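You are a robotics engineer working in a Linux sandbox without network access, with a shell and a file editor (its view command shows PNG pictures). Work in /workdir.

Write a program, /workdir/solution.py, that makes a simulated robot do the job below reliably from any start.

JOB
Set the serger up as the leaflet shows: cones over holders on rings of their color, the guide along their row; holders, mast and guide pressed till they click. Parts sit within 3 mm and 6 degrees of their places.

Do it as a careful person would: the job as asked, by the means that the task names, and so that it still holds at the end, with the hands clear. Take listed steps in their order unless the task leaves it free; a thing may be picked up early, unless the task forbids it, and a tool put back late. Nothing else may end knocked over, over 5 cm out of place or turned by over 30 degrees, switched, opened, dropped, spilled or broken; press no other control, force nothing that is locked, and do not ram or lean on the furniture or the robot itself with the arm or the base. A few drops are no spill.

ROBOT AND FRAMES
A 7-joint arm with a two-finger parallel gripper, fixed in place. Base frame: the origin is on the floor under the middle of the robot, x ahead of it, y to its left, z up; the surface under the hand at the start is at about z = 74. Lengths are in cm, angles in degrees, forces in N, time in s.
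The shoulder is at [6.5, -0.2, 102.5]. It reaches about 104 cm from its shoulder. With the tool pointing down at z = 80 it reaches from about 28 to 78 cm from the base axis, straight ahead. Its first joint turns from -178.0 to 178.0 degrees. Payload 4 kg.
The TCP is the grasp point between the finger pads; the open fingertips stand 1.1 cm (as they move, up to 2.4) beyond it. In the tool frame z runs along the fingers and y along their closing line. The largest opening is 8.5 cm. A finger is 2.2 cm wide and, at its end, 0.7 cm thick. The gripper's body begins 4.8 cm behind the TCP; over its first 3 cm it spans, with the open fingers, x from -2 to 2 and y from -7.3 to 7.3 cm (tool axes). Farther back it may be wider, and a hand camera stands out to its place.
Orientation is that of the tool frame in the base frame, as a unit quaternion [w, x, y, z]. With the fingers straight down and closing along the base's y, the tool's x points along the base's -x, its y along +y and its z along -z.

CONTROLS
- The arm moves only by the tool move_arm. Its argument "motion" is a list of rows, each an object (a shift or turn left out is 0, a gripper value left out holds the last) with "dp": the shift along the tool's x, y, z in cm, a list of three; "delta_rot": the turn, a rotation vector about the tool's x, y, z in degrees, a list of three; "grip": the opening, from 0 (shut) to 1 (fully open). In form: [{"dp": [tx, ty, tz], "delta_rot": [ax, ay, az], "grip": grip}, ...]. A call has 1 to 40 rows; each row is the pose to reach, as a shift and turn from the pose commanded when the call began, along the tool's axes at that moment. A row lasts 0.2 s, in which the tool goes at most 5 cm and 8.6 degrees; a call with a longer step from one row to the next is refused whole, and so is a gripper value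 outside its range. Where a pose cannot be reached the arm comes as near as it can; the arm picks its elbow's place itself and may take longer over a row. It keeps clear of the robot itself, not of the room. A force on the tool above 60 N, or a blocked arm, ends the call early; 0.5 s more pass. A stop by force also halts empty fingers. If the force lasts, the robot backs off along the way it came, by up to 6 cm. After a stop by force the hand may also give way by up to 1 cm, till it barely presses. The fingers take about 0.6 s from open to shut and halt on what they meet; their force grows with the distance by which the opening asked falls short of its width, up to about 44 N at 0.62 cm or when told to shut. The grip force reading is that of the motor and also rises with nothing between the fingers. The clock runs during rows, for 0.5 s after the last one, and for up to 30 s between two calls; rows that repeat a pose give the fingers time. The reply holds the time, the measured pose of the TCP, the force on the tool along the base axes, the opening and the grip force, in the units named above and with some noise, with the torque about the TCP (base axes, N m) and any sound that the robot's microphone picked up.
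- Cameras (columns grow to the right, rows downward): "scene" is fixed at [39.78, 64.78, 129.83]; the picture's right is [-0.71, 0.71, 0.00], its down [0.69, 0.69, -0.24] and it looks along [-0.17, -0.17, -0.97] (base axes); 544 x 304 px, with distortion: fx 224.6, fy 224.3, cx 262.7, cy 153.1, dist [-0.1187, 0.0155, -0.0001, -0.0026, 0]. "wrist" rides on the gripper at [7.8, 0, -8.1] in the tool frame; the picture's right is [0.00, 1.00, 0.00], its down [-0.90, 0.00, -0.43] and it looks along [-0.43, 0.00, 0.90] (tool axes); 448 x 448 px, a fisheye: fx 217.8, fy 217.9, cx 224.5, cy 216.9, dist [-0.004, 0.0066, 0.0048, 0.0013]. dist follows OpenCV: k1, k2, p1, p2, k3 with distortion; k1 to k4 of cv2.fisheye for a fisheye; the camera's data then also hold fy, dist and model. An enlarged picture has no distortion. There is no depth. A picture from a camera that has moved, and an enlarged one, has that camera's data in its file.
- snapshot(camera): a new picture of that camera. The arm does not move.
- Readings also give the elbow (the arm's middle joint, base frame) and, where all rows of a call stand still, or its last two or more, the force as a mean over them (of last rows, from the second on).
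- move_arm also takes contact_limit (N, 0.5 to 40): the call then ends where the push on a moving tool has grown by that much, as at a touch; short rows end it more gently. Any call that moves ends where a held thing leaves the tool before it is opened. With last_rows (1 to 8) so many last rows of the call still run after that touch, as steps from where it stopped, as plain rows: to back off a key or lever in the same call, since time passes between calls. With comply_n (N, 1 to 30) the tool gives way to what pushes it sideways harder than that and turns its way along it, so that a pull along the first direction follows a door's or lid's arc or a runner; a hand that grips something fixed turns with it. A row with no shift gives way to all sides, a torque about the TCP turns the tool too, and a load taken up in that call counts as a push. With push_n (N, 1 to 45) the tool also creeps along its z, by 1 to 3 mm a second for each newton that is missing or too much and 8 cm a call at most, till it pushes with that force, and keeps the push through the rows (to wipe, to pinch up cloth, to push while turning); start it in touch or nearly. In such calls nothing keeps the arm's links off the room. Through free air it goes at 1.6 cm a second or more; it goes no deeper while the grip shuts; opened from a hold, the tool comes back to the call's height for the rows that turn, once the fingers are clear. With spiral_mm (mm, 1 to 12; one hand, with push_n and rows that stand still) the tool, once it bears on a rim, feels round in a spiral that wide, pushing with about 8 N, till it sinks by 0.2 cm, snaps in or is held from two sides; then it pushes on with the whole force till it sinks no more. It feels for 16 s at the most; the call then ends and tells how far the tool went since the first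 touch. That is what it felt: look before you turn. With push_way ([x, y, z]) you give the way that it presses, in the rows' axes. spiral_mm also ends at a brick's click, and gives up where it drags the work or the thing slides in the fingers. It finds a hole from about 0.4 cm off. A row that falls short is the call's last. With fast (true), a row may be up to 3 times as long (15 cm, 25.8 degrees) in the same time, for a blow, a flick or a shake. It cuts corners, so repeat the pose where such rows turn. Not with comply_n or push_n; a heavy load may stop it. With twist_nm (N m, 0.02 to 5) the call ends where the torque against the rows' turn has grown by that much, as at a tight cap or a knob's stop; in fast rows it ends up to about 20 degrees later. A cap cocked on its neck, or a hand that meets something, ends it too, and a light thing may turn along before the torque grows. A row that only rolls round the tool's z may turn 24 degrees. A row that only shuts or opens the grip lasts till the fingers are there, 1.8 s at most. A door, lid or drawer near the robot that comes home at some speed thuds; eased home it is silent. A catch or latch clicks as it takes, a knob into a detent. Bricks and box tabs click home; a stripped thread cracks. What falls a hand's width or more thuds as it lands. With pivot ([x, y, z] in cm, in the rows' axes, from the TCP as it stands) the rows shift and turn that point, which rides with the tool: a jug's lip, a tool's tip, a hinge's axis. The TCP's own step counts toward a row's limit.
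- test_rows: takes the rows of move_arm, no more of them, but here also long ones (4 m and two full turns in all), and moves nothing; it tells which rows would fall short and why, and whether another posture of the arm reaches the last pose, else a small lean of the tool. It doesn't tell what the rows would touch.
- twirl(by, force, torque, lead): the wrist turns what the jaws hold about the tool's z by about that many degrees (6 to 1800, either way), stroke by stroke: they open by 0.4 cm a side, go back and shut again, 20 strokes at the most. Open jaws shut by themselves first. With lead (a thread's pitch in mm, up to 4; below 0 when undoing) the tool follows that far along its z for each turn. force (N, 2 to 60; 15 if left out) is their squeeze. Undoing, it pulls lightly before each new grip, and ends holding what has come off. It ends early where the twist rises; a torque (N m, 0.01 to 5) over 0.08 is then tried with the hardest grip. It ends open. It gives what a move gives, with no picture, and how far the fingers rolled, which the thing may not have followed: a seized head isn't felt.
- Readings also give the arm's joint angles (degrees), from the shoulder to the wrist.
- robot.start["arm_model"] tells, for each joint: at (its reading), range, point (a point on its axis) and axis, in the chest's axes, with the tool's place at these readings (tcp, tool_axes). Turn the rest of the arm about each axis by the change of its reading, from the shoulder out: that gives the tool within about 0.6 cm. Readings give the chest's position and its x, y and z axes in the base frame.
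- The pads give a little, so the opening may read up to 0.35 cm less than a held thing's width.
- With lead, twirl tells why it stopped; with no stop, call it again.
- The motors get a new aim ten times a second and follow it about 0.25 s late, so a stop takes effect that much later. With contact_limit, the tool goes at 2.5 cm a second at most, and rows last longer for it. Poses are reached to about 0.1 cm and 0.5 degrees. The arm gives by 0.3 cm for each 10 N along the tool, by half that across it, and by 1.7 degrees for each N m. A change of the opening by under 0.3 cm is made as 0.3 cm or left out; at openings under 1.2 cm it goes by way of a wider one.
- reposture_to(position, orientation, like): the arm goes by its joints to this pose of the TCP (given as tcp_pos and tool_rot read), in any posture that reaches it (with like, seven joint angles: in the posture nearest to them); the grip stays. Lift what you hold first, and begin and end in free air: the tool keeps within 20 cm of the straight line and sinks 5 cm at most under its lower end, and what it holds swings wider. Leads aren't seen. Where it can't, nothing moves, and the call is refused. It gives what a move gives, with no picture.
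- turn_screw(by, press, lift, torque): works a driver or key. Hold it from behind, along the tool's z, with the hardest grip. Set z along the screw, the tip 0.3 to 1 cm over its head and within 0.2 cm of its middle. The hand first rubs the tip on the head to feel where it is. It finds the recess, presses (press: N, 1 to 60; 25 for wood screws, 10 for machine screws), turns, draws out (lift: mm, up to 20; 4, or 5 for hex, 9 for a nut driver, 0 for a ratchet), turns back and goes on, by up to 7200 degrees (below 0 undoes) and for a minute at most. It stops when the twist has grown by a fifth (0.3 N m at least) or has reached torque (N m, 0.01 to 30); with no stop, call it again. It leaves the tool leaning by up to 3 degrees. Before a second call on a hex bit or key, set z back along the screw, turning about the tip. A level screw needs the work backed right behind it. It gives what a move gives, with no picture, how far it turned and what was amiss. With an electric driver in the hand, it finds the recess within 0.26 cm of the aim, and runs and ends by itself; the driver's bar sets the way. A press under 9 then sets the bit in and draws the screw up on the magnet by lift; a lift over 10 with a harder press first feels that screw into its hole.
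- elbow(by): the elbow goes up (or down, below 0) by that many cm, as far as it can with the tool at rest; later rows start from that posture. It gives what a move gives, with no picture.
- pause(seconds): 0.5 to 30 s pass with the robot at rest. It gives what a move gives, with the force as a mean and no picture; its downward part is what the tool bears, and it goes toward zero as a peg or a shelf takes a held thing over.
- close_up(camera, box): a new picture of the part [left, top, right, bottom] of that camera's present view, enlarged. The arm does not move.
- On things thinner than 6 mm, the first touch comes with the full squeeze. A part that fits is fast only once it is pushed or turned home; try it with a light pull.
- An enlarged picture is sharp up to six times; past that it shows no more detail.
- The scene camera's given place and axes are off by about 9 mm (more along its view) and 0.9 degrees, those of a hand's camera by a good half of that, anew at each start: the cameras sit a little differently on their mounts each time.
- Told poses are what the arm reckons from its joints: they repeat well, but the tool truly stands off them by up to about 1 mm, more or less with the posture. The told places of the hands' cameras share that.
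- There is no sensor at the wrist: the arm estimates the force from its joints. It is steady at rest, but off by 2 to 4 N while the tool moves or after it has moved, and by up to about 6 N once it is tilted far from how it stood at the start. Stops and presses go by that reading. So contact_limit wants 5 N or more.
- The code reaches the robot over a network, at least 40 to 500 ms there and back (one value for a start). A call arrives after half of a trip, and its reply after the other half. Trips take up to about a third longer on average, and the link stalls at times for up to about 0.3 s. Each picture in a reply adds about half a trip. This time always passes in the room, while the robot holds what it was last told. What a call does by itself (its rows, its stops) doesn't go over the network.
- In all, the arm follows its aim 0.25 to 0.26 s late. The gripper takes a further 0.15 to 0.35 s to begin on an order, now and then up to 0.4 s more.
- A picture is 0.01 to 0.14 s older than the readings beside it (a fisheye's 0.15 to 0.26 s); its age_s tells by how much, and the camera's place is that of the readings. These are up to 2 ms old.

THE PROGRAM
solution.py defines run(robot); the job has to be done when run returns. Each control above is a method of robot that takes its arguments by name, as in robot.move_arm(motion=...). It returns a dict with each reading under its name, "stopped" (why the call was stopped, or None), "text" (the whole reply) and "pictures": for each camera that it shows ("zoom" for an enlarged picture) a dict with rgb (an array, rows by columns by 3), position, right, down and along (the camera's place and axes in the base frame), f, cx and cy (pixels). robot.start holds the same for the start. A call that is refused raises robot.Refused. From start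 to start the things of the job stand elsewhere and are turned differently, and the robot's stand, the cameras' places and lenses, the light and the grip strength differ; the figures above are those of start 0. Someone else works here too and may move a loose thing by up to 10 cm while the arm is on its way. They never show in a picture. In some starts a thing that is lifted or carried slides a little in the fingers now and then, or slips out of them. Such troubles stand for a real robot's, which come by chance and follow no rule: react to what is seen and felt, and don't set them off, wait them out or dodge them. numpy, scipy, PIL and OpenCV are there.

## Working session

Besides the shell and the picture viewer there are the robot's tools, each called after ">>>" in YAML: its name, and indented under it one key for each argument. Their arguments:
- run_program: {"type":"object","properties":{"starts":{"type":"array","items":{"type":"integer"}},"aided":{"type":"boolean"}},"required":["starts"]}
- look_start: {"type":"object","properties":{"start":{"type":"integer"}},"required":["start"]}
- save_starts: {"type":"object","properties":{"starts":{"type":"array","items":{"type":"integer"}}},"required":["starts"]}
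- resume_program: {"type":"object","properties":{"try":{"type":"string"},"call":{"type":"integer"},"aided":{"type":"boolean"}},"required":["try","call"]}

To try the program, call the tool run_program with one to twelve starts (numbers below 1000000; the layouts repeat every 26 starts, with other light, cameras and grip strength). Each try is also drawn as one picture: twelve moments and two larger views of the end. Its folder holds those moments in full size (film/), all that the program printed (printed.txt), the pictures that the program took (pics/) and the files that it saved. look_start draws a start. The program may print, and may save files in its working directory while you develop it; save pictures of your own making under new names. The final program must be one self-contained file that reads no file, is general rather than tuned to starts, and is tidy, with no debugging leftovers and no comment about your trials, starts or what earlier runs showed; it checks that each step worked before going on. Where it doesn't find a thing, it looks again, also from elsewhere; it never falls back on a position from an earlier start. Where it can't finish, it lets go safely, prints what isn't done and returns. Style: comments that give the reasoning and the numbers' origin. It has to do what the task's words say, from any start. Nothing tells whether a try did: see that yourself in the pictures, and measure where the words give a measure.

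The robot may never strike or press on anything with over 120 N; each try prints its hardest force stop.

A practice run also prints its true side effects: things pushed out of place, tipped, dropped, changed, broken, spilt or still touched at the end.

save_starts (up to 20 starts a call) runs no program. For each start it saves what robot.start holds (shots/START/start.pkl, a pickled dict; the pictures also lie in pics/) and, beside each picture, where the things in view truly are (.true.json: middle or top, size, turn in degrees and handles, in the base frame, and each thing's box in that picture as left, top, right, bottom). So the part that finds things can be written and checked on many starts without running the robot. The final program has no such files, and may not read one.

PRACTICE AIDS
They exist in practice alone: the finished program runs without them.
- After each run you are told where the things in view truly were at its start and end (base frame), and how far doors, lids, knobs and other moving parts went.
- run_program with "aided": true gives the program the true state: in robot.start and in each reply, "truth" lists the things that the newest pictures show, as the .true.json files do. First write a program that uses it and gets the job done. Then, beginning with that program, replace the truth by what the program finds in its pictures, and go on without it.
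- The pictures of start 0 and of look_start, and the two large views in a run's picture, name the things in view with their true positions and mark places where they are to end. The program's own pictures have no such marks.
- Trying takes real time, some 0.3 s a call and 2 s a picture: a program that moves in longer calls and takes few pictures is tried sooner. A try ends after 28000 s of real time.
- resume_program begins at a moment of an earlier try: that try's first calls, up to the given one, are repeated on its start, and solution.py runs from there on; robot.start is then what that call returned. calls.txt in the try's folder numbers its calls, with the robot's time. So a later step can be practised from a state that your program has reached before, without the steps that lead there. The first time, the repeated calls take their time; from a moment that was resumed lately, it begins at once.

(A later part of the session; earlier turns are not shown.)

```bash
cd /workdir/dev; cat p6_bench.py
```

```text
# ---------------------------------------------------------------- planning

OVERHEAD = TABLE + 37        # 8 cm over the tallest thing, the guide on its mast
HAND_RADIUS = 15             # the camera stands out by 10 cm, and more as the hand leans
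ROBOT_BASE = chain((*SHOULDER[:2], 70, 9), (*SHOULDER[:2], 110, 9), 8)
MAST_IN_BLOCK = shift(z=BLOCK_HEIGHT - MAST_FOOT)
PINS = np.vstack([chain((x, 0, PLATE, 0.5), (x, 0, PIN_TOP - 0.4, 0.5), 5) for x in RING_X])


def arm_balls(pose, opening):
    wrist, elbow = wrist_and_elbow(pose)
    return np.vstack([carry_balls(pose, np.vstack([finger_balls(opening), HAND_BALLS])),
                      chain((*wrist, 5), (*elbow, 5.5), 6)])


def raised(pose, z):
    """The pose lifted to at least that height; as far as it has to be, it is drawn toward the
    robot and, failing that, straightened."""
    point, outward = np.r_[pose[:2, 3], max(z, pose[2, 3])], turn(z=azimuth(pose))[:3, 0]
    heading, lean, roll = hand_angles(pose)
    poses = (hand_pose(point + way * outward, heading, share * lean, share * roll)
             for share, way in product((1, 0.5, 0), sorted(range(-30, 30, 2), key=abs)))
    return next(filter(reachable, poses), hand_pose(point, heading, lean, roll))


def through(corners, *steps):
    return [pose for pair in zip(corners, corners[1:]) for pose in between(*pair, *steps)]


def vantage(spot):
    """A pose over everything from which the hand points at the spot."""
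    poses = [hand_pose(spot, bearing(spot - SHOULDER), lean)
             @ shift(z=(spot[2] - OVERHEAD) / np.cos(np.radians(lean)))
             for lean in (15, 20, 5, 28, -5, 36)]
    return next(filter(reachable, poses), raised(poses[0], OVERHEAD))


def grips(kind, awry):
    """The fingertips' possible poses in a part's frame, each with a cost; more if it is awry."""
    steep = [sign * lean for lean in kind.steep for sign in (1, -1) if awry]
    for lean, (place, cost) in product([*LEANS, *steep], kind.holds):
        # The grip rises with the lean, so that the fingertips' lower corner keeps its height.
        angle = np.radians(abs(lean))
        rise = 1.1 * np.sin(angle) - kind.depth * (1 - np.cos(angle))
        yield place @ hand_pose((0, 0, rise), 0, lean) @ shift(z=kind.depth), cost + 3 * abs(lean)
    yield from ((tips, 600) for tips in kind.clasps if awry)


def grasps(kind, pose):
    """The grips that come from above: a cost, the hand's pose in the part's frame, and a key
    that is the same for those that differ only by a turn about a round part's axis."""
    for tips, cost in grips(kind, tilted(pose)):
        width = kind.span(tips)
        hand = pose @ tips @ shift(z=-fingertip(width))
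        # One finger may be lower than the other, but only a thick part leaves room for much of that.
        if abs(hand[2, 1]) > max(0.35, width / 9) or hand[2, 2] > -0.4:
            continue
        balls = carry_balls(hand, finger_balls(width))
        lift = max(0, TABLE + 0.1 - min(balls[:, 2] - balls[:, 3]))
        grasp = inv(pose) @ shift(z=lift) @ hand
        if distances(carry_balls(grasp, HAND_BALLS), kind.balls).min() > 0:
            likeness = tuple((tips.ravel() if kind.period else tips[2]).round(2))
            yield cost + 200 * lift + 500 * abs(hand[2, 1]), grasp, likeness


class Bench:
    """What is known of the things on the table, and which poses and paths keep clear of them."""

    def __init__(self):
        self.serger = None
        self.leaflet, self.block = Part(LEAFLET, 'white'), Part(BLOCK, 'brown')
        self.mast, self.guide, self.catcher = Part(MAST, 'steel'), Part(GUIDE, 'white'), Part(CATCHER, 'teal')
        self.cones = [Part(CONE, colour) for colour in COLOURS]
        self.holders = [Part(HOLDER, 'black') for _ in COLOURS]
        # Tall things first: once found, they can't be taken for the small ones.
        self.parts = [self.leaflet, self.block, self.mast, *self.cones, self.catcher, self.guide,
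                      *self.holders]

    def set_serger(self, serger):
        self.serger = serger
        for holder, cone, x in zip(self.holders, self.cones, RING_X):
            holder.seat = cone.seat = serger @ shift(x, 0, PLATE)
        self.mast.seat = serger @ shift(*SOCKET) @ shift(z=-MAST_FOOT)
        self.guide.seat = self.mast.seat @ shift(z=MAST_SHOULDER)
        self.catcher.seat = serger @ shift(*TRAY)

    def known(self):
        return [part for part in self.parts if part.pose is not None]

    def clearances(self, balls, without=None):
        """Each ball's distance from the nearest thing on the table, or from the robot's base."""
        others = np.vstack([ROBOT_BASE, carry_balls(self.serger, PINS)] + [
            carry_balls(part.pose, part.kind.balls) for part in self.known() if part is not without])
        local = carry(inv(self.serger), balls[:, :3])[:, None]
        outside = np.maximum(SERGER_BOXES[:, ::2] - local, local - SERGER_BOXES[:, 1::2])
        to_serger = norm(np.maximum(outside, 0), axis=2).min(axis=1) - balls[:, 3]
        return np.minimum(distances(balls, others), to_serger)

    def cost(self, part, place, grasp, slack=0.0, slanted=False):
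        """How awkward it is to come straight down on the part at that place, with that grasp, and
        if `slanted` also along the fingers. The balls are a few millimetres too large; `slack` is
        how far they may overlap."""
        pose = place @ grasp
        if pose[2, 2] > 0.2 * slack - 0.48 or not (reachable(pose) and reachable(shift(z=9) @ pose)):
            return np.inf
        balls = arm_balls(pose, part.kind.span(grasp) + GAPE)
        if min(balls[:, 2] - balls[:, 3]) < TABLE - slack:
            return np.inf
        way = [(0, 0, z) for z in range(0, 27, 3)]
        way += [z * pose[:3, 2] / pose[2, 2] for z in range(2, 12, 2) if slanted]
        room = np.min([self.clearances(balls + (*offset, 0), part) for offset in way], axis=0)
        if room.min() < -slack:
            return np.inf
        sight = chain((*(pose @ CAMERA)[:3, 3], 0.5), (*place[:3, 3], 0.5), 20)[:14]
        return (10 * np.sum(np.maximum(2 - room, 0) ** 3)
                + 300 * (self.clearances(sight, part).min() < 0) + 100 * (1 + pose[2, 2])
                + abs(wrap(hand_angles(pose)[0] - azimuth(pose))) / 10)

    def best_turn(self, part, place, grasp, slack=0.0):
        """Of the turns that look the same, the one in which the part is easiest to put there."""
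        places = [place @ turn(z=spin) for spin in range(0, 360, part.kind.period or 15)]
        return min(((self.cost(part, turned, grasp, slack), turned) for turned in places),
                   key=itemgetter(0))

    def best_grasp(self, part, start, goal):
        """The least cost of taking the part from start to goal, and the hand's pose in its frame."""
        least, best, at_goal = np.inf, None, {}
        for cost, grasp, likeness in grasps(part.kind, start):
            cost += 100 * sum(gap(start @ grasp, other)[1] < 25 for other in part.tried)
            cost += self.cost(part, start, grasp, slack=0.3, slanted=fallen(start)) if cost < least else 0
            if cost < least:
                if likeness not in at_goal:
                    at_goal[likeness], _ = self.best_turn(part, goal, grasp)
                if cost + at_goal[likeness] < least:
                    least, best = cost + at_goal[likeness], grasp
        return least, best

    def rests(self, part, fall=None):
        """Where the part can be set down, nearest first: spots that parts have left are on the table."""
        if part is self.mast and fall is None:
            return [part.home if self.block.pose is None else self.block.pose @ MAST_IN_BLOCK]
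        homes = [other.home[:2, 3] for other in self.parts[3:] if other.home is not None]
        spots = homes + [(a + b) / 2 for a, b in combinations(homes, 2)]
        stances = part.kind.stances(fall)
        rests = []
        for spot in sorted(spots, key=lambda spot: norm(spot - part.last_seen[:2])):
            if all(norm(spot - part.kind.middle(rest)[:2]) > 6 for rest in rests):
                poses = [shift(*spot, TABLE) @ stance for stance in stances[::max(1, len(stances) // 4)]]
                rests += [pose for pose in poses
                          if self.clearances(carry_balls(pose, part.kind.balls), part).min() > 1.5]
        return rests

    def best_way(self, part, start):
        """Straight to the seat or, if that is awkward, first to a rest where it can be gripped
        better: the whole cost, and the grasp and goal of the first move."""
        least, grasp = self.best_grasp(part, start, part.seat)
        goal, rests = part.seat, self.rests(part)[:8] if least > 150 else []
        if fallen(start) and part.kind.rights_from:
            rests += self.rests(part, turn(y=part.kind.rights_from))[:16]
        for rest in rests:
            cost, other = self.best_grasp(part, start, rest)
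            if cost < least and not fallen(start):
                cost += 50 + self.best_grasp(part, rest, part.seat)[0]
            if cost < least - 20:
                least, grasp, goal = cost, other, rest
        return least, grasp, goal

    def ways_round(self, part):
        """Ways that first lay a fallen part down elsewhere, in the form that best_way gives."""
        fall = part.kind.falls[0]
        if part is self.guide and on_its_head(part.pose):
            fall = turn(x=140)               # a finger would get under it; past 30 degrees it topples
        for rest in self.rests(part, fall):
            cost, grasp = self.best_grasp(part, part.pose, rest)
            if grasp is not None:
                onward = min(self.best_way(part, rest)[0], 2000)     # at worst it is moved once more
                yield cost + 3 * gap(rest, part.pose)[0] + onward, grasp, rest

    def make_room(self, part):
        """The nearest loose cone or holder, with a grasp and a rest that take it out of the way."""
        def distance(point):
            return norm(point[:2] - part.last_seen[:2])

        loose = [other for other in self.known() if other.kind in (CONE, HOLDER) and other is not part
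                 and not other.seated and distance(other.last_seen) < HAND_RADIUS]
        for other in sorted(loose, key=lambda other: distance(other.last_seen)):
            for rest in self.rests(other):
                if distance(rest[:3, 3]) > HAND_RADIUS:
                    _, grasp = self.best_grasp(other, other.pose, rest)
                    if grasp is not None:
                        return other, grasp, rest
        raise Setback('there is no room for the hand')

    def plan(self, part):
        """The next move toward seating a part: what to pick up, the grasp and the goal."""
        ways = [self.best_way(part, part.pose)]
        if ways[0][0] == np.inf and fallen(part.pose):
            ways += islice(self.ways_round(part), 10)
        _, grasp, goal = min(ways, key=itemgetter(0))
        return self.make_room(part) if grasp is None else (part, grasp, goal)

    def route(self, start, goal, opening, part=None, hold=None, lowest=0.0):
        """Up, across and down, no higher than it takes to clear everything by 2.5 cm; where no
        way gives that much, the one with the most room. A part is carried gently, and round
        things rather than high over them."""
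        def room(pose):
            if wrist_and_elbow(pose) is None:
                return -np.inf
            balls = arm_balls(pose, opening)
            if part is not None:
                balls = np.vstack([balls, carry_balls(pose @ hold, part.kind.balls)])
            return self.clearances(balls, part).min()

        def allowance(pose):
            """Near a goal that is itself tight, the way can't be wide."""
            return max(0, tightness - 0.25 * norm(pose[:2, 3] - goal[:2, 3]))

        tightness = min(2.8 - room(goal), 1.7)
        detours = [[]] + [[shift(*way) @ goal] for way in lathe((0, 13))[::4] if part is not None]
        step = STEP if part is None else STEP / 2
        best, needed = None, 0.8
        heights = np.arange(max(lowest, min(start[2, 3], goal[2, 3])), TABLE + 58, 3)
        for z, detour in product(heights, detours):
            stops = [raised(pose, z) for pose in (start, *detour, goal)]
            corners = stops[:1] + [raised(pose, 0) for pose in through(stops, 8, 14)]
            if not all(reachable(pose) and room(pose) + allowance(pose) > needed for pose in corners):
                continue
            spare = min(room(pose) + allowance(pose) for pose in through(corners, 2, 4))
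            rise, fall = between(start, corners[0]), between(corners[-1], goal)
            if spare > needed and min(map(room, rise + fall)) > min(0, room(rise[0]), room(goal)) - 0.5:
                # The arm lags, so the two sharp corners are held for a row.
                best = rise + corners[:1] + through(corners, step) + corners[-1:] + fall
                needed = min(spare + 0.3, 2.5)
                if spare > 2.5:
                    break
        if best is None:
            raise Setback('there is no free way')
        return best


# ---------------------------------------------------------------- looking

# Spots to look at, in the serger's frame: behind the rings, in front, then all around.
SEARCH_SPOTS = ((16, 24), (-6, 10), (0, 42), (0, -40), (20, 0), (-16, 28), (-16, -8), (-14, -34),
                (20, -32), (0, -64), (0, 64))
SCAN_RADIUS = 27
# The share of an outline that lies on edges is 0.7 to 0.9 for a part (the mast, which mirrors
# the table, gives 0.2 less), up to 0.3 on the bare table and up to 0.6 in clutter.
FOUND, CERTAIN = 0.45, 0.65


def found_anew(kind):
    return FOUND if kind is MAST else CERTAIN


class Eyes:
    """Keeps the bench's knowledge up to date with the wrist camera."""

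    def __init__(self, robot, arm, bench):
        self.robot, self.arm, self.bench = robot, arm, bench
        self.mount, self.cast = np.eye(4), np.ones(3)
        self.lens = View(robot.start['pictures']['wrist'], self.mount)
        self.lens.told = inv(arm.pose) @ self.lens.told          # so it projects from the tool's frame
        self.lens.remount(self.mount)

    def look(self, points=None, margin=0.0):
        """The whole fisheye picture, or an enlargement of the points with `margin` cm around."""
        if points is None:
            picture = self.robot.snapshot(camera='wrist')['pictures']['wrist']
        else:
            points = carry(inv(self.arm.pose), points)
            size = min(self.lens.rgb.shape[:2]) - 1
            pixels = np.clip(self.lens.project(points), 0, size)
            border = self.lens.focal[0] * margin / norm(points - self.lens.eye, axis=1).min()
            half = np.clip(np.ptp(pixels, axis=0).max() / 2 + border, size / 12, size / 2)
            middle = np.clip((pixels.min(axis=0) + pixels.max(axis=0)) / 2, half, size - half)
            box = np.r_[middle - half, middle + half].round().astype(int).tolist()
            picture = self.robot.close_up(camera='wrist', box=box)['pictures']['zoom']
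        view = View(picture, self.mount)
        globe = lathe((-0.7, 0.7), (0, 1), (0.7, 0.7))[::4]
        for ball in carry_balls(self.arm.pose, np.vstack([finger_balls(self.arm.opening), HAND_BALLS[:2]])):
            view.cover(ball[:3] + ball[3] * globe)
        return view

    def find_serger(self):
        """Looks around from high up until the rings show, then calibrates on them."""
        self.arm.follow([shift(z=z) @ self.arm.pose
                         for z in np.linspace(0, OVERHEAD + 7 - self.arm.pose[2, 3], 10)[1:]])
        lookouts = [hand_pose(SHOULDER + carry(turn(z=around), (45, 0, 14)), around, 20)
                    for around in (25, -25, 65, 0, 45, -55, 95)]
        self.arm.unwind(lookouts[0])
        for lookout in lookouts:
            self.arm.go(lookout)
            rough = spot_rings(self.look())
            if rough is not None and self.calibrate(rough):
                return
        raise Setback("the serger's rings are nowhere to be seen")

    def calibrate(self, rough):
        """Views with different turns of the hand tell the mount's error from the serger's pose."""
        views = []
        for eye, heading, lean in (((-2, 6, 48), 10, 25), ((0, 8, 42), -80, 10),
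                                   ((-8, 4, 42), 0, 30), ((0, 3, 42), 95, 15)):
            self.arm.go(raised(rough @ hand_pose(eye, heading, lean) @ shift(*-CAMERA[:3, 3]), 0))
            views.append(self.look(carry(rough, slab(31, 8, PLATE, PLATE)), 1.5))
        serger, mount, agreeing = fit_rings(views, rough, self.mount, (1.0, 0.6, 0.35), True)
        if agreeing < 600:                   # of 1152
            return False
        self.bench.set_serger(serger)
        self.mount = mount
        self.lens.remount(mount)
        plate = carry(serger, [lathe((PLATE, 1.9)) + (x, 0, 0) for x in RING_X])
        grey = np.median([lookup(view.rgb, view.project(plate)) for view in views], axis=(0, 1, 2))
        self.cast = grey / grey.mean() / PLATE_GREY
        return True

    def inspect(self, kind, pose, play):
        return fit_outline([self.look(kind.corners(pose), play[0] + 0.5)], kind, pose, play)

    def inspect_loose(self, kind, pose, needed=FOUND):
        """The exact pose of a part that rests near `pose`; None if there is none."""
        size = kind.length(pose)
        reach, spin = max(1.2, size / 12), 100 / size * bool(kind.period or fallen(pose))
        pose, share = self.inspect(kind, pose, (reach, reach, 0, 0, 0, spin))
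        return pose if share > needed - 0.08 * fallen(pose) else None    # lying, it shows fewer edges

    def inspect_seat(self, kind, seat, pose, needed=FOUND):
        """The seat as its landmark shows it beside a part at that pose; if it is hidden, as it was."""
        view = self.look(kind.landmark.corners(seat), 1.0)
        view.clear *= 1 - silhouette(view, kind, pose)
        seen, share = fit_outline([view], kind.landmark, seat, (0.5, 0.5, 0, 0, 0, 0))
        return seen if share > needed else seat

    def hover(self, spot):
        arm, goal = self.arm, vantage(spot)
        try:
            arm.follow(self.bench.route(arm.pose, goal, arm.opening, lowest=OVERHEAD))
        except Setback:                      # a steep hand can bar the way up; the next try starts upright
            upright = raised(hand_pose(arm.pose[:3, 3], azimuth(arm.pose), 10), 0)
            arm.follow(self.bench.route(arm.pose, upright, arm.opening))
            raise
        finally:                             # over many moves the elbow drifts to the side
            if abs(arm.reply['joint angles'][2]) > 50 and arm.pose[2, 3] > OVERHEAD - 1:
                arm.unwind(goal)
        if arm.opening < FULL_OPENING - 0.5:
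            arm.grip(FULL_OPENING)           # open fingers hide the least

    def cover_serger(self, view):
        for box in SERGER_BOXES:
            view.cover(carry(self.bench.serger, box_corners(box)))

    def overview(self, spot, radius):
        """A picture of the table around a spot. Parts that have left their places are forgotten."""
        bench = self.bench
        view = self.look(spot + lathe((0, radius)))
        self.cover_serger(view)
        known = bench.known()
        shapes = [silhouette(view, part.kind, part.pose) for part in known]
        alone = view.clear * (np.sum(shapes, axis=0) == 1)
        for part, shape in zip(known, shapes):
            corners = view.project(part.kind.corners(part.pose))
            if (part.seated or part.kind in (MAST, LEAFLET) or norm((part.last_seen - spot)[:2]) > radius
                    or corners.min() < 0 or corners.max() > len(shape) or alone[shape > 0].mean() < 0.7):
                continue
            coloured, _ = colour_layers(view, self.cast, part.paint)
            if np.average(coloured, weights=alone * shape) < 0.6:
                part.update(self.inspect_loose(part.kind, part.pose))
        if bench.block.pose is None and not bench.mast.seated:
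            bench.mast.update(None)
        return view

    def find_upright(self, part, view, spot):
        bench, kind, stances, radius = self.bench, part.kind, part.kind.stances(), SCAN_RADIUS
        if part is bench.leaflet:            # it stands behind the parts and faces the robot's side
            stances = [turn(z=bearing(bench.serger[:, 0]) - yaw) @ stances[0] for yaw in range(54, 127, 4)]
            spot, radius = carry(bench.serger, (28, 25, 0)), 22
        if part is bench.mast:               # steel mirrors the table, but it can only stand in a hole
            holes = [] if bench.block.pose is None else [bench.block.pose @ MAST_IN_BLOCK, part.seat]
            poses = [hole for hole in holes if norm(hole[:3, 3] - spot) < radius]
        else:
            poses = sightings(view, colour_layers(view, self.cast, part.paint), kind, stances, spot, radius)
        poses = (self.inspect_loose(kind, pose, found_anew(kind)) for pose in islice(poses, 3))
        return next((pose for pose in poses if pose is not None), None)

    def find_fallen(self, part, spot):
        """A part that lies on its side, or on something else."""
        kind, view = part.kind, self.look(spot + lathe((0, SCAN_RADIUS)))
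        if kind in SLENDER:                  # they have the serger's colours
            self.cover_serger(view)
        for other in self.bench.known():
            view.clear *= 1 - silhouette(view, other.kind, other.pose)
        sides = [kind.stances(fall) for fall in [None] * (kind is not MAST) + list(kind.falls)]
        layers = colour_layers(view, self.cast, part.paint, clutter=0.8)
        for rough in islice(sightings(view, layers, kind, sum(sides, []), spot, SCAN_RADIUS), 2):
            pose, share = self.survey(part, sides, rough)
            if not tilted(pose):             # small tilts and heights are the fit's own errors
                pose = shift(*pose[:3, 3]) @ turn(z=bearing(pose[:, 0]))
            height = kind.corners(pose)[:, 2].min() - TABLE
            needed = FOUND + (0.1 if kind in SLENDER else 0.03)          # rods fit any long edge
            if share > needed and height > -1:
                return shift(z=-height) @ pose if height < 0.7 else pose
        return None

    def survey(self, part, sides, rough):
        """Views from three sides give a part's tilt and height: on the table, the plate or a pin."""
        def fit(guess, play):
            """Poses that show few edges fit too easily, so they get a handicap: a holder on its head
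            is one circle, like a ring, and a lying catcher is an upright one without the rim."""
            pose, share = fit_outline(views, kind, guess, play)
            handicaps = {HOLDER: 0.15 * on_its_head(pose), CATCHER: 0.1 * fallen(pose)}
            return pose, share - handicaps.get(kind, 0)

        kind, middle = part.kind, np.r_[part.kind.middle(rough)[:2], TABLE]
        views, guesses = [], [rough]
        for offset in lathe((0, 12))[::12]:
            self.hover(middle + offset)
            view = self.look(kind.corners(rough), 5)
            for other in self.bench.known():         # tall things hide it, and twins mislead
                if other.kind is kind or other.kind.top(other.pose) > TABLE + 10:
                    view.clear *= 1 - silhouette(view, other.kind, other.pose)
            views.append(view)
            layers = colour_layers(view, self.cast, part.paint, clutter=0.8)
            for height, stances in product((0, PLATE, (PLATE + PIN_TOP) / 2), sides):
                guesses += islice(sightings(view, layers, kind, shift(z=height) @ stances, middle, 4), 1)
        # Colour hardly tells a part's two ends apart; edges do.
        guesses += [shift(*kind.middle(pose)) @ turn(z=180) @ shift(*-kind.middle(pose)) @ pose
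                    for pose in guesses]
        best, _ = max((fit(guess, (1.5, 1.5, 2, 15, 15, 15)) for guess in guesses), key=itemgetter(1))
        return fit(best, (0.7, 0.7, 1, 6, 6, 6))

    def scan(self, spot, thorough):
        """Looks down on a spot and finds the missing parts around it; fallen ones if `thorough`."""
        self.hover(spot)
        view = self.overview(spot, SCAN_RADIUS)
        for part in sorted(self.bench.parts, key=lambda part: part.pose is None):
            # In a single view, a guide that has dropped on its side passes for an upright one.
            if part.pose is None and not (part.tried and part.kind is GUIDE):
                part.update(self.find_upright(part, view, spot))
            if part.pose is None and thorough and part.kind.falls:
                part.update(self.find_fallen(part, spot))
            if part.pose is not None:
                view.clear *= 1 - silhouette(view, part.kind, part.pose)

    def search(self, wanted=None):
        """Scans one spot after the other until all parts are found: first where the wanted part
        and the missing ones were last seen, then ever farther from there."""
        bench = self.bench
        near = [part.last_seen for part in bench.parts[2:]
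                if part.home is not None and (part is wanted or part.pose is None)]
        far = sorted((carry(bench.serger, (x, y, 0)) for x, y in SEARCH_SPOTS),
                     key=lambda spot: min((norm(spot - other) for other in near), default=0))
        needed = bench.parts if wanted is None else bench.parts[2:]
        for spots, thorough in product((near, far), (False, True)):
            for spot in spots:
                with suppress(Setback):
                    self.scan(spot, thorough)
                if all(part.pose is not None for part in needed):
                    return
```

```bash
cd /workdir/dev; cat p7_job.py; cat p4_parts.py
```

```text
# ---------------------------------------------------------------- the job

SETBACKS = 10                # as many of them, or of extra moves, are put up with in each step
# A holder's neck has eight flats: 2.2 cm across them and 2.4 across the corners. At these
# openings the pads are about 7 degrees off two flats, and it would snap round in mid-air.
ASKEW = (2.265, 2.335)
# Where a part is tried on its pin or socket, whose chamfers take up about a millimetre.
PROBES = np.vstack([np.zeros((2, 3)), lathe((0, 0.15))[::6], lathe((0, 0.3))[::3]])


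class Job:
    def __init__(self, robot):
        self.robot = robot
        self.arm, self.bench = Arm(robot), Bench()
        self.eyes = Eyes(robot, self.arm, self.bench)
        self.hold = None                     # the held part's pose in the tool's frame

    def pick(self, part, grasp):
        arm, bench, eyes, kind = self.arm, self.bench, self.eyes, part.kind
        width = kind.span(grasp)

        def above(height):
            """A fallen part is come at along the fingers, as one may have to go into its opening."""
            pose = part.pose @ grasp
            return pose @ shift(z=height / pose[2, 2]) if fallen(part.pose) else shift(z=height) @ pose

        part.tried.append(above(0))
        # At this height the fingertips are still 1.5 cm over the part.
        hover = kind.top(part.pose) + 4 - above(0)[2, 3]
        arm.grip(width + GAPE)
        arm.follow(bench.route(arm.pose, raised(above(hover + 5), 0), arm.opening))
        # Someone may have moved things meanwhile, so each step down begins with a new look.
        for height in (hover, 0):
            known = bench.known()
            eyes.overview(part.last_seen, 18)
            if part.pose is not None:
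                part.update(eyes.inspect_loose(kind, part.pose))
            if bench.known() != known:
                raise Setback('things are no longer where they were')
            if arm.feel(above(height)) > 0.4:
                part.update(None)
                raise Setback('the hand met something on its way down')
        arm.settle(above(0))
        arm.grip(width - 0.35 if kind is CATCHER else 0)     # a clasp gives the thin box half the force
        if kind is HOLDER and ASKEW[0] < arm.opening < ASKEW[1] and not fallen(part.pose):
            arm.grip(width + GAPE)
            arm.feel(part.pose @ turn(z=7) @ grasp)
            arm.grip(0)
        if not 0.4 * width < arm.opening < width + 0.6:
            part.update(None)
            raise Setback('the fingers did not close on it')
        self.hold, arm.held_width = inv(arm.pose) @ part.pose, arm.opening
        if kind is CATCHER:                  # its wall now lies flat between the pads, wherever it stood
            self.hold = inv(grasp)
        arm.go(shift(z=6) @ arm.pose, step=1.5)      # enough to draw a cone off a holder's pin
        self.measure_hold(kind)

    def measure_hold(self, kind):
        """Finds the part in the fingers. A narrow fit is the most exact; wider ones show a slide."""
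        pose, pads = self.arm.pose @ self.hold, self.arm.pose @ shift(z=1)
        views = [self.eyes.look(kind.corners(pose), 1.0)]
        if kind in SLENDER:                  # also enlarge the end that has to fit
            views.append(self.eyes.look(carry(pose, lathe((0, 1.5), (3, 1.5))), 0.5))
        if kind is GUIDE:                    # its round hub can turn between the pads
            pose, _ = fit_outline(views[:1], kind, pose, (0, 0, 0, 0, 0, 25), pose)
        sway = kind in (MAST, CATCHER)
        # A pinched wall can only slide and turn in the plane of the pads.
        free = (1, 0, 1, 0, 1, 0) if kind is CATCHER else (1, 1, 1, 1, 1, kind is GUIDE)
        best, most = pose, 0.0
        for play in ((0.25, 0.25, 0.1, sway, sway, 2), (1, 0.25, 1.2, 2, 8, 4), (2, 0.25, 2.5, 5, 30, 6)):
            fitted, share = fit_outline(views, kind, pose, np.multiply(play, free), pads)
            if share > most + 0.08:
                best, most = fitted, share
        if most < 0.35:
            raise Setback('it cannot be made out in the fingers')
        self.hold = inv(self.arm.pose) @ best
        return best

    def uncover_tray(self):
        """The held catcher hides its tray, so it is drawn back; if held by a long wall, aside."""
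        pose = self.arm.pose @ shift(z=-7)
        if abs(self.hold[1, 1]) > 0.7:
            pose = shift(*-10 * self.bench.serger[:3, 1]) @ self.arm.pose
        if reachable(pose):
            self.arm.go(pose, step=2.0)

    def measure_seat(self, kind, seat):
        """Seen as the part was just seen in the fingers, so that the camera's errors cancel."""
        if kind is CATCHER:
            self.uncover_tray()
        return self.eyes.inspect_seat(kind, seat, self.arm.pose @ self.hold)

    def carry_over(self, part, place):
        """Takes the part to just over a place; returns the place in the turn that suits the hand."""
        arm, bench, kind = self.arm, self.bench, part.kind
        cost, place = bench.best_turn(part, place, inv(self.hold), slack=0.5)
        if cost == np.inf:
            raise Setback('there is no room for the hand at its place')
        over = shift(z=kind.entry + 3.5) @ place @ inv(self.hold)
        hanging = TABLE + 2 + norm(self.hold[:3, 3])         # a lying part swings down as it is set up
        arm.follow(bench.route(arm.pose, over, arm.opening, part, self.hold, hanging))
        self.measure_hold(kind)
        return place

    def push(self, force, rows=8, **options):
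        down = -self.arm.pose[2, :3]
        self.arm.send([self.arm.pose] * rows, push_n=force, push_way=down.tolist(), **options)
        self.arm.check_hold()

    def line_up(self, pose):
        """Brings the held part exactly to that pose."""
        goal = pose @ inv(self.hold)
        self.arm.go(goal, step=1.0)
        self.arm.settle(goal, self.hold[:3, 3])

    def enter(self, kind, seat):
        """Lowers the part a little past the top of its pin or socket, feeling around if it catches."""
        arm = self.arm
        for x, y, _ in PROBES if kind is MAST else PROBES[1::4]:
            self.line_up(shift(x, y, kind.entry + 0.6) @ seat)
            # The spiral is no use on the mast: its foot sticks while the hand circles.
            if arm.feel(shift(z=-1.5) @ arm.pose, step=0.2) > 0.4 and kind is not MAST:
                self.push(8, spiral_mm=5)
            offset = (inv(seat) @ self.measure_hold(kind))[:3, 3]
            if offset[2] < kind.entry - 0.5 and norm(offset[:2]) < 0.8:
                return
            arm.go(shift(z=kind.entry + 0.6 - offset[2]) @ arm.pose, step=1.0)
        raise Setback('it does not go into its place')

    def lower(self, place):
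        """Down until the part bears on something; 0.25 cm past its place give about 7 N."""
        height = (self.arm.pose @ self.hold)[2, 3] - place[2, 3]
        self.arm.feel(shift(z=-height - 0.25) @ self.arm.pose, step=0.3)

    def press(self):
        """Presses ever harder, up to the 45 N that a push fit may take (task), until it clicks."""
        for force in (18, 30, 40, 45):
            if not self.arm.clicked:
                self.push(force)
        if not self.arm.clicked:             # the reading may be 6 N high; 0.25 cm more add 8 N
            self.arm.send([shift(z=-0.25) @ self.arm.pose] * 4)
        self.push(2, rows=6)                 # takes the strain off the arm

    def let_go(self):
        self.arm.grip(self.arm.opening + 1.3)
        self.hold = None
        if abs(self.arm.pose[2, 1]) > 0.5:   # the lower finger would lift the part again
            self.arm.go(self.arm.pose @ shift(z=-3), step=1.0)
        self.arm.go(raised(self.arm.pose, min(self.arm.pose[2, 3] + 9, OVERHEAD + 2)), step=2.0)

    def seat(self, part):
        kind = part.kind
        seat = self.measure_seat(kind, self.carry_over(part, part.seat))
        self.arm.clicked = False
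        self.enter(kind, seat)
        # From here on it stays in its place even if the fingers come off; the check tells the rest.
        with suppress(Setback):
            if kind is CATCHER:              # the tray has 3 mm of play, so it doesn't centre it
                self.line_up(shift(z=0.4) @ seat)
            self.lower(seat)
            if kind.clicks:
                self.press()
        part.update(seat)
        hand = self.arm.pose
        self.let_go()
        if kind is CATCHER:
            self.centre(part, seat, hand)
        else:
            self.check(part, seat)
        part.seated = True

    def check(self, part, seat):
        """With the hand off it. Holder, pin and socket leave under 3 mm of play, so a part is
        near enough once it is down on them: the limit of 0.6 cm is for the camera's error."""
        kind = part.kind
        pose, share = self.eyes.inspect(kind, seat, (0.7, 0.7, 1.0, 3, 3, 6 * bool(kind.period)))
        part.update(pose if share > FOUND else None)
        if part.pose is None:
            raise Setback('it is not where it was put')
        if kind.clicks and not self.arm.clicked:
            raise Setback('it has not clicked')
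        miss = inv(seat) @ pose
        angle = max(tilt_of(miss), abs(bearing(miss[:, 0])) * bool(kind.period))
        if angle > 5 or not (kind.clicks or norm(miss[:3, 3]) < 0.6):
            raise Setback('it does not sit true')

    def centre(self, part, seat, hand):
        """Catcher and tray are measured from the same place, so that the camera's errors cancel.
        If it stands off the middle, it is pinched again where the hand let go, and shifted."""
        arm = self.arm
        # Half of the task's 3 mm is the aim; all of them, less the fit's error, will do.
        for limit in (0.15, 0.2, 0.25):
            self.check(part, seat)
            tray = self.eyes.inspect_seat(CATCHER, seat, part.pose, CERTAIN)
            offset = (CATCHER.middle(part.pose) - tray[:3, 3])[:2]
            if norm(offset) < limit:
                return
            if arm.feel(hand) > 0.4:
                break
            arm.settle(hand)
            arm.grip(0)
            self.hold = inv(arm.pose) @ shift(*offset) @ seat
            self.line_up(shift(z=0.4) @ seat)
            self.lower(seat)
            hand = arm.pose
            self.let_go()
        raise Setback('it is off the middle of its tray')

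    def set_down(self, part, rest):
        rest = self.carry_over(part, rest)
        if part.kind is MAST:
            self.enter(MAST, rest)
        else:
            self.arm.go(shift(z=1.5) @ rest @ inv(self.hold), step=1.5)
        self.lower(rest)
        part.update(rest)
        part.update(None)                    # it may settle a little, so it is looked for anew
        self.let_go()

    def free_the_hand(self, part):
        """After a setback: sets down what is still held, and backs away."""
        for rest in self.bench.rests(part) if self.arm.held_width else []:
            with suppress(Setback, self.robot.Refused):
                return self.set_down(part, rest)
            if not self.arm.held_width:
                break
        with suppress(Setback, self.robot.Refused):
            if self.arm.held_width:          # no rest was reached: down onto whatever is below
                self.arm.feel(shift(z=TABLE - self.arm.pose[2, 3]) @ self.arm.pose)
        if self.hold is not None:
            part.update(self.arm.pose @ self.hold)
            part.update(None)
        with suppress(Setback, self.robot.Refused):
            self.let_go()

    def attempt(self, part):
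        self.eyes.search(part)
        if part.pose is None:
            raise Lost(f'the {part} is nowhere to be seen')
        moved, grasp, goal = self.bench.plan(part)
        try:
            self.pick(moved, grasp)
            if goal is moved.seat:
                self.seat(moved)
            else:
                self.set_down(moved, goal)
        except (Setback, self.robot.Refused):
            self.free_the_hand(moved)
            raise

    def install(self, parts):
        """One step of the leaflet. A part that gives trouble waits until the others have had
        their turn, since they may be what is in its way."""
        queue = list(parts)
        for _ in range(len(parts) + SETBACKS):
            part = queue.pop(0)
            try:
                self.attempt(part)
            except (Setback, self.robot.Refused) as setback:
                print(f'{part}: {setback}')
            if not part.seated:
                queue.append(part)
            if not queue:
                return
        raise Lost(f'the {queue[0]} could not be seated')

    def work(self):
        bench = self.bench
        self.eyes.find_serger()
        self.eyes.search()
        # The row is filled from its far end, so the hand never has to reach over a seated cone.
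        for parts in (bench.holders[::-1], bench.cones[::-1], [bench.mast], [bench.guide], [bench.catcher]):
            self.install(parts)
        self.eyes.hover(carry(bench.serger, (0, 20, 0)))     # well clear, over the emptied table


def run(robot):
    job = Job(robot)
    try:
        job.work()
    except (Lost, Setback, robot.Refused) as reason:
        print(f'Stopped: {reason}.')
    missing = [str(part) for part in job.bench.parts if part.kind.holds and not part.seated]
    print('Not in place: ' + ', '.join(missing) if missing else 'The serger is set up.')


# ---------------------------------------------------------------- the parts

@dataclass(eq=False)
class Kind:
    """A sort of part. Its frame has the origin in the middle of its foot, and z up."""
    name: str
    pieces: list                 # convex pieces; a flat one stands for a rim or a hole
    balls: np.ndarray = None     # its bulk, for the planner
    period: int = 0              # the turn after which it looks the same; 0 if it is round
    width: float = 0.0           # between the fingers
    holds: list = field(default_factory=list)        # (place between the pads, which close along y; cost)
    depth: float = 0.0           # how far the fingertips reach past that point
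    entry: float = 0.0           # its height over its seat where it meets pin, socket or tray
    landmark: object = None      # the Kind that marks its seat, in the frame of the seated part
    clicks: bool = False
    falls: tuple = ()            # the turns that lay it on a side, or on its head
    steep: tuple = ()            # the angles to its axis at which it can then be gripped
    rights_from: float = 0.0     # a tilt from which it safely tips back onto its foot
    clasps: list = field(default_factory=list)       # fingertips' poses that only serve to move it

    def span(self, grasp):
        """How wide it is between the fingers. Only clasps close lengthwise or come from the foot."""
        whole = abs(grasp[2, 1]) > 0.7 or grasp[2, 2] > 0.3
        return np.ptp(self.corners(inv(grasp))[:, 1]) if whole else self.width

    def corners(self, pose):
        return carry(pose, np.vstack(self.pieces))

    def middle(self, pose):
        return (self.corners(pose).min(axis=0) + self.corners(pose).max(axis=0)) / 2

    def top(self, pose):
        return self.corners(pose)[:, 2].max()

    def length(self, pose):
        return np.ptp(self.corners(pose)[:, :2], axis=0).max()

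    def stances(self, fall=None):
        """Its poses on a level top, upright or after a fall, turned in steps that move its ends
        by about a centimetre."""
        pose, period = (np.eye(4), self.period or 1) if fall is None else (fall, 360)
        pose = shift(*-self.middle(pose)[:2], -self.corners(pose)[:, 2].min()) @ pose
        step = min(10, int(110 / self.length(pose)))
        return [turn(z=yaw) @ pose for yaw in range(0, period, step)]


def all_round(z, cost=0):
    return [(shift(z=z) @ turn(z=heading), cost) for heading in range(0, 360, 15)]


def across(z, depth, lean):
    """Clasps around a round part at that height, with the fingers at that angle to its axis."""
    return [hand_pose((0, 0, z), heading, sign * lean) @ shift(z=depth)
            for heading, sign in product(range(0, 360, 15), (1, -1))]


def end_to_end(z, depth, headings):
    """Clasps with one finger on the foot and one on the top."""
    return [shift(z=z) @ turn(z=heading) @ turn(x=side) @ shift(z=depth)
            for heading, side in product(headings, (90, -90))]


LEANS = (0, 10, -10, 20, -20, 30, 36)        # the farthest parts are only reached with a lean
RING = Kind('ring', [lathe((RING_Z - PLATE, RING_RADII[1])), lathe((0.06, RING_RADII[0]))])
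# Held by its neck: if the fingers slide in a hard press, they come to rest on the ribs.
HOLDER = Kind(
    'holder',
    [lathe((0, 2.45), (0.18, 2.45), (1.9, 1.7)), lathe((2.25, 1.2), (3.75, 1.2)),
     lathe((4, 1.14)), lathe((4.01, 0.33))],
    np.vstack([np.c_[lathe((0.9, 1.5))[::6], np.full(6, 1.1)], [(0, 0, 3, 1.5)]]),
    width=2.35, holds=all_round(3.2), depth=0.7, entry=PIN_TOP - PLATE, landmark=RING, clicks=True,
    falls=(turn(y=113), turn(y=180)), steep=(60, 80, 95), rights_from=38,
    clasps=end_to_end(2, 0.6, range(0, 360, 15)) + across(0.1, 1.2, 120) + across(0.1, 1.2, 150))
CONE = Kind(
    'cone',
    [lathe((0, 3.07), (1.55, 2.87)), lathe((1.55, 3.16), (9.9, 2.02)), lathe((9.9, 2.02)),
     lathe((9.92, 1.2), (11.06, 1.0)), lathe((11.06, 0.73))],
    np.vstack([np.c_[lathe((1, 2))[::6], np.full(6, 1.3)], chain((0, 0, 3, 3), (0, 0, 9, 2.4), 4)]),
    width=4.9, holds=all_round(7.0), depth=0.5, entry=PIN_TOP - PLATE, landmark=RING,
    falls=(turn(y=96),), steep=(45, 60, 72, 95), rights_from=14)
MAST = Kind(
    'mast',
    [lathe((0, 0.4), (2.9, 0.4)), lathe((2.9, 0.76), (4.3, 0.76)),
     lathe((4.3, 0.39), (18.65, 0.39)), lathe((18.65, 0.74), (MAST_SHOULDER, 0.74)),
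     lathe((MAST_SHOULDER, 0.35), (24.25, 0.35)), lathe((MAST_LENGTH, 0.27))],
    chain((0, 0, 0.6, 0.9), (0, 0, 23.8, 0.9), 18),
    width=1.55, holds=all_round(20.5) + all_round(12.5, 100), depth=1.8, entry=MAST_FOOT,
    clicks=True, falls=(turn(y=90), turn(y=79)), steep=(45, 60, 85),
    clasps=across(9, 0.5, 90) + across(3.6, 0.5, 90),
    landmark=Kind('socket', [lathe((MAST_FOOT, 1.06)), lathe((MAST_FOOT + 0.01, 0.44))]))
# Held by two of its hub's 16 flats, since on the corners it turns; best with the fingertips
# over the bar, which then takes their push.
GUIDE = Kind(
    'guide',
    [slab(25, 1.38, 0.1, 1.0), lathe((0, 1.09), (2.1, 1.09)), lathe((2.4, 0.99)), lathe((-0.01, 0.44))],
    np.vstack([chain((-12, 0, 0.9, 1.1), (12, 0, 0.9, 1.1), 17), [(0, 0, 1.3, 1.5)]]),
    period=180, width=2.15, depth=0.65, entry=MAST_LENGTH - MAST_SHOULDER, clicks=True,
    falls=(turn(x=90), turn(x=180)), steep=(45, 60, 85),
    clasps=[hand_pose((x, 0, 0.9), heading, 180 + lean)
            for x, heading, lean in product((0, 4, -4, 9, -9), (0, 180), (0, 10, -10))],
    holds=[(shift(z=2) @ turn(z=flat), abs(flat % 180 - 90)) for flat in np.arange(11.25, 360, 22.5)],
    landmark=Kind('mast tip', [piece - (0, 0, MAST_SHOULDER) for piece in MAST.pieces[3:]]))
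# Pinched by one wall, so that the thin box isn't squeezed; a long wall keeps it nearer level.
# The walls flare by 2.5 degrees, and the pads are set to match.
CATCHER = Kind(
    'trim catcher',
    [np.vstack([slab(9.5, 4.7, 0, 0, 0.5), slab(9.95, 5.16, 5, 5, 0.5)]),
     slab(9.95, 5.16, 5, 5, 0.5), slab(9.42, 4.64, 5.01, 5.01, 0.35)],
    np.array(list(product((-3.9, -1.3, 1.3, 3.9), (-1.5, 1.5), (1.2, 3.8), (1.5,)))),
    period=180, width=0.25, depth=1.8, entry=1.2, falls=(turn(x=88), turn(y=88)), steep=(45,),
    holds=[(turn(z=wall + twin) @ shift(0, y, 4.3) @ turn(x=-2.5) @ turn(z=heading), cost)
           for wall, y, cost in ((0, 2.43, 0), (90, 4.82, 100))
           for twin, heading in product((0, 180), repeat=2)],
    clasps=end_to_end(2.5, -0.5, [*range(-30, 31, 15), *range(150, 211, 15)]),
    landmark=Kind('tray', [slab(10.8, 6.04, -0.3, 1.15, 0.65), slab(10.3, 5.5, 1.16, 1.16, 0.4)]))
SLENDER = (MAST, GUIDE)
# The mast's block and the leaflet (an A3 card that leans back) stay where they are.
BLOCK = Kind(
    'mast block', [slab(8, 8, 0, BLOCK_HEIGHT), slab(8, 8, BLOCK_HEIGHT, BLOCK_HEIGHT)],
    np.array(list(product(*[(-3.1, -1, 1, 3.1)] * 2, (2.4,), (1.4,)))), period=90)
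LEAFLET = Kind(
    'leaflet', [np.array([(x, y, 1.96 * y) for x, y in product((-21, 21), (0, 4))])],
    np.vstack([chain((x, 1.2, 0.5, 1.5), (x, 14, 25.5, 1.5), 12) for x in np.linspace(-20, 20, 17)]),
    period=360)


@dataclass(eq=False)
class Part:
    kind: Kind
    paint: str
    pose: np.ndarray = None      # None while it isn't known
    seat: np.ndarray = None
    seated: bool = False
    home: np.ndarray = None      # where it was first found
    last_seen: np.ndarray = None
    tried: list = field(default_factory=list)        # the hand's poses in earlier attempts

    def __str__(self):
        return f'{self.paint} {self.kind.name}' if self.kind is CONE else self.kind.name

    def update(self, pose):
        """Notes its new pose; with None, that it has left the old one."""
        self.pose = pose
        if pose is not None:
            self.last_seen = np.r_[self.kind.middle(pose)[:2], TABLE]
            self.home = pose if self.home is None else self.home
```

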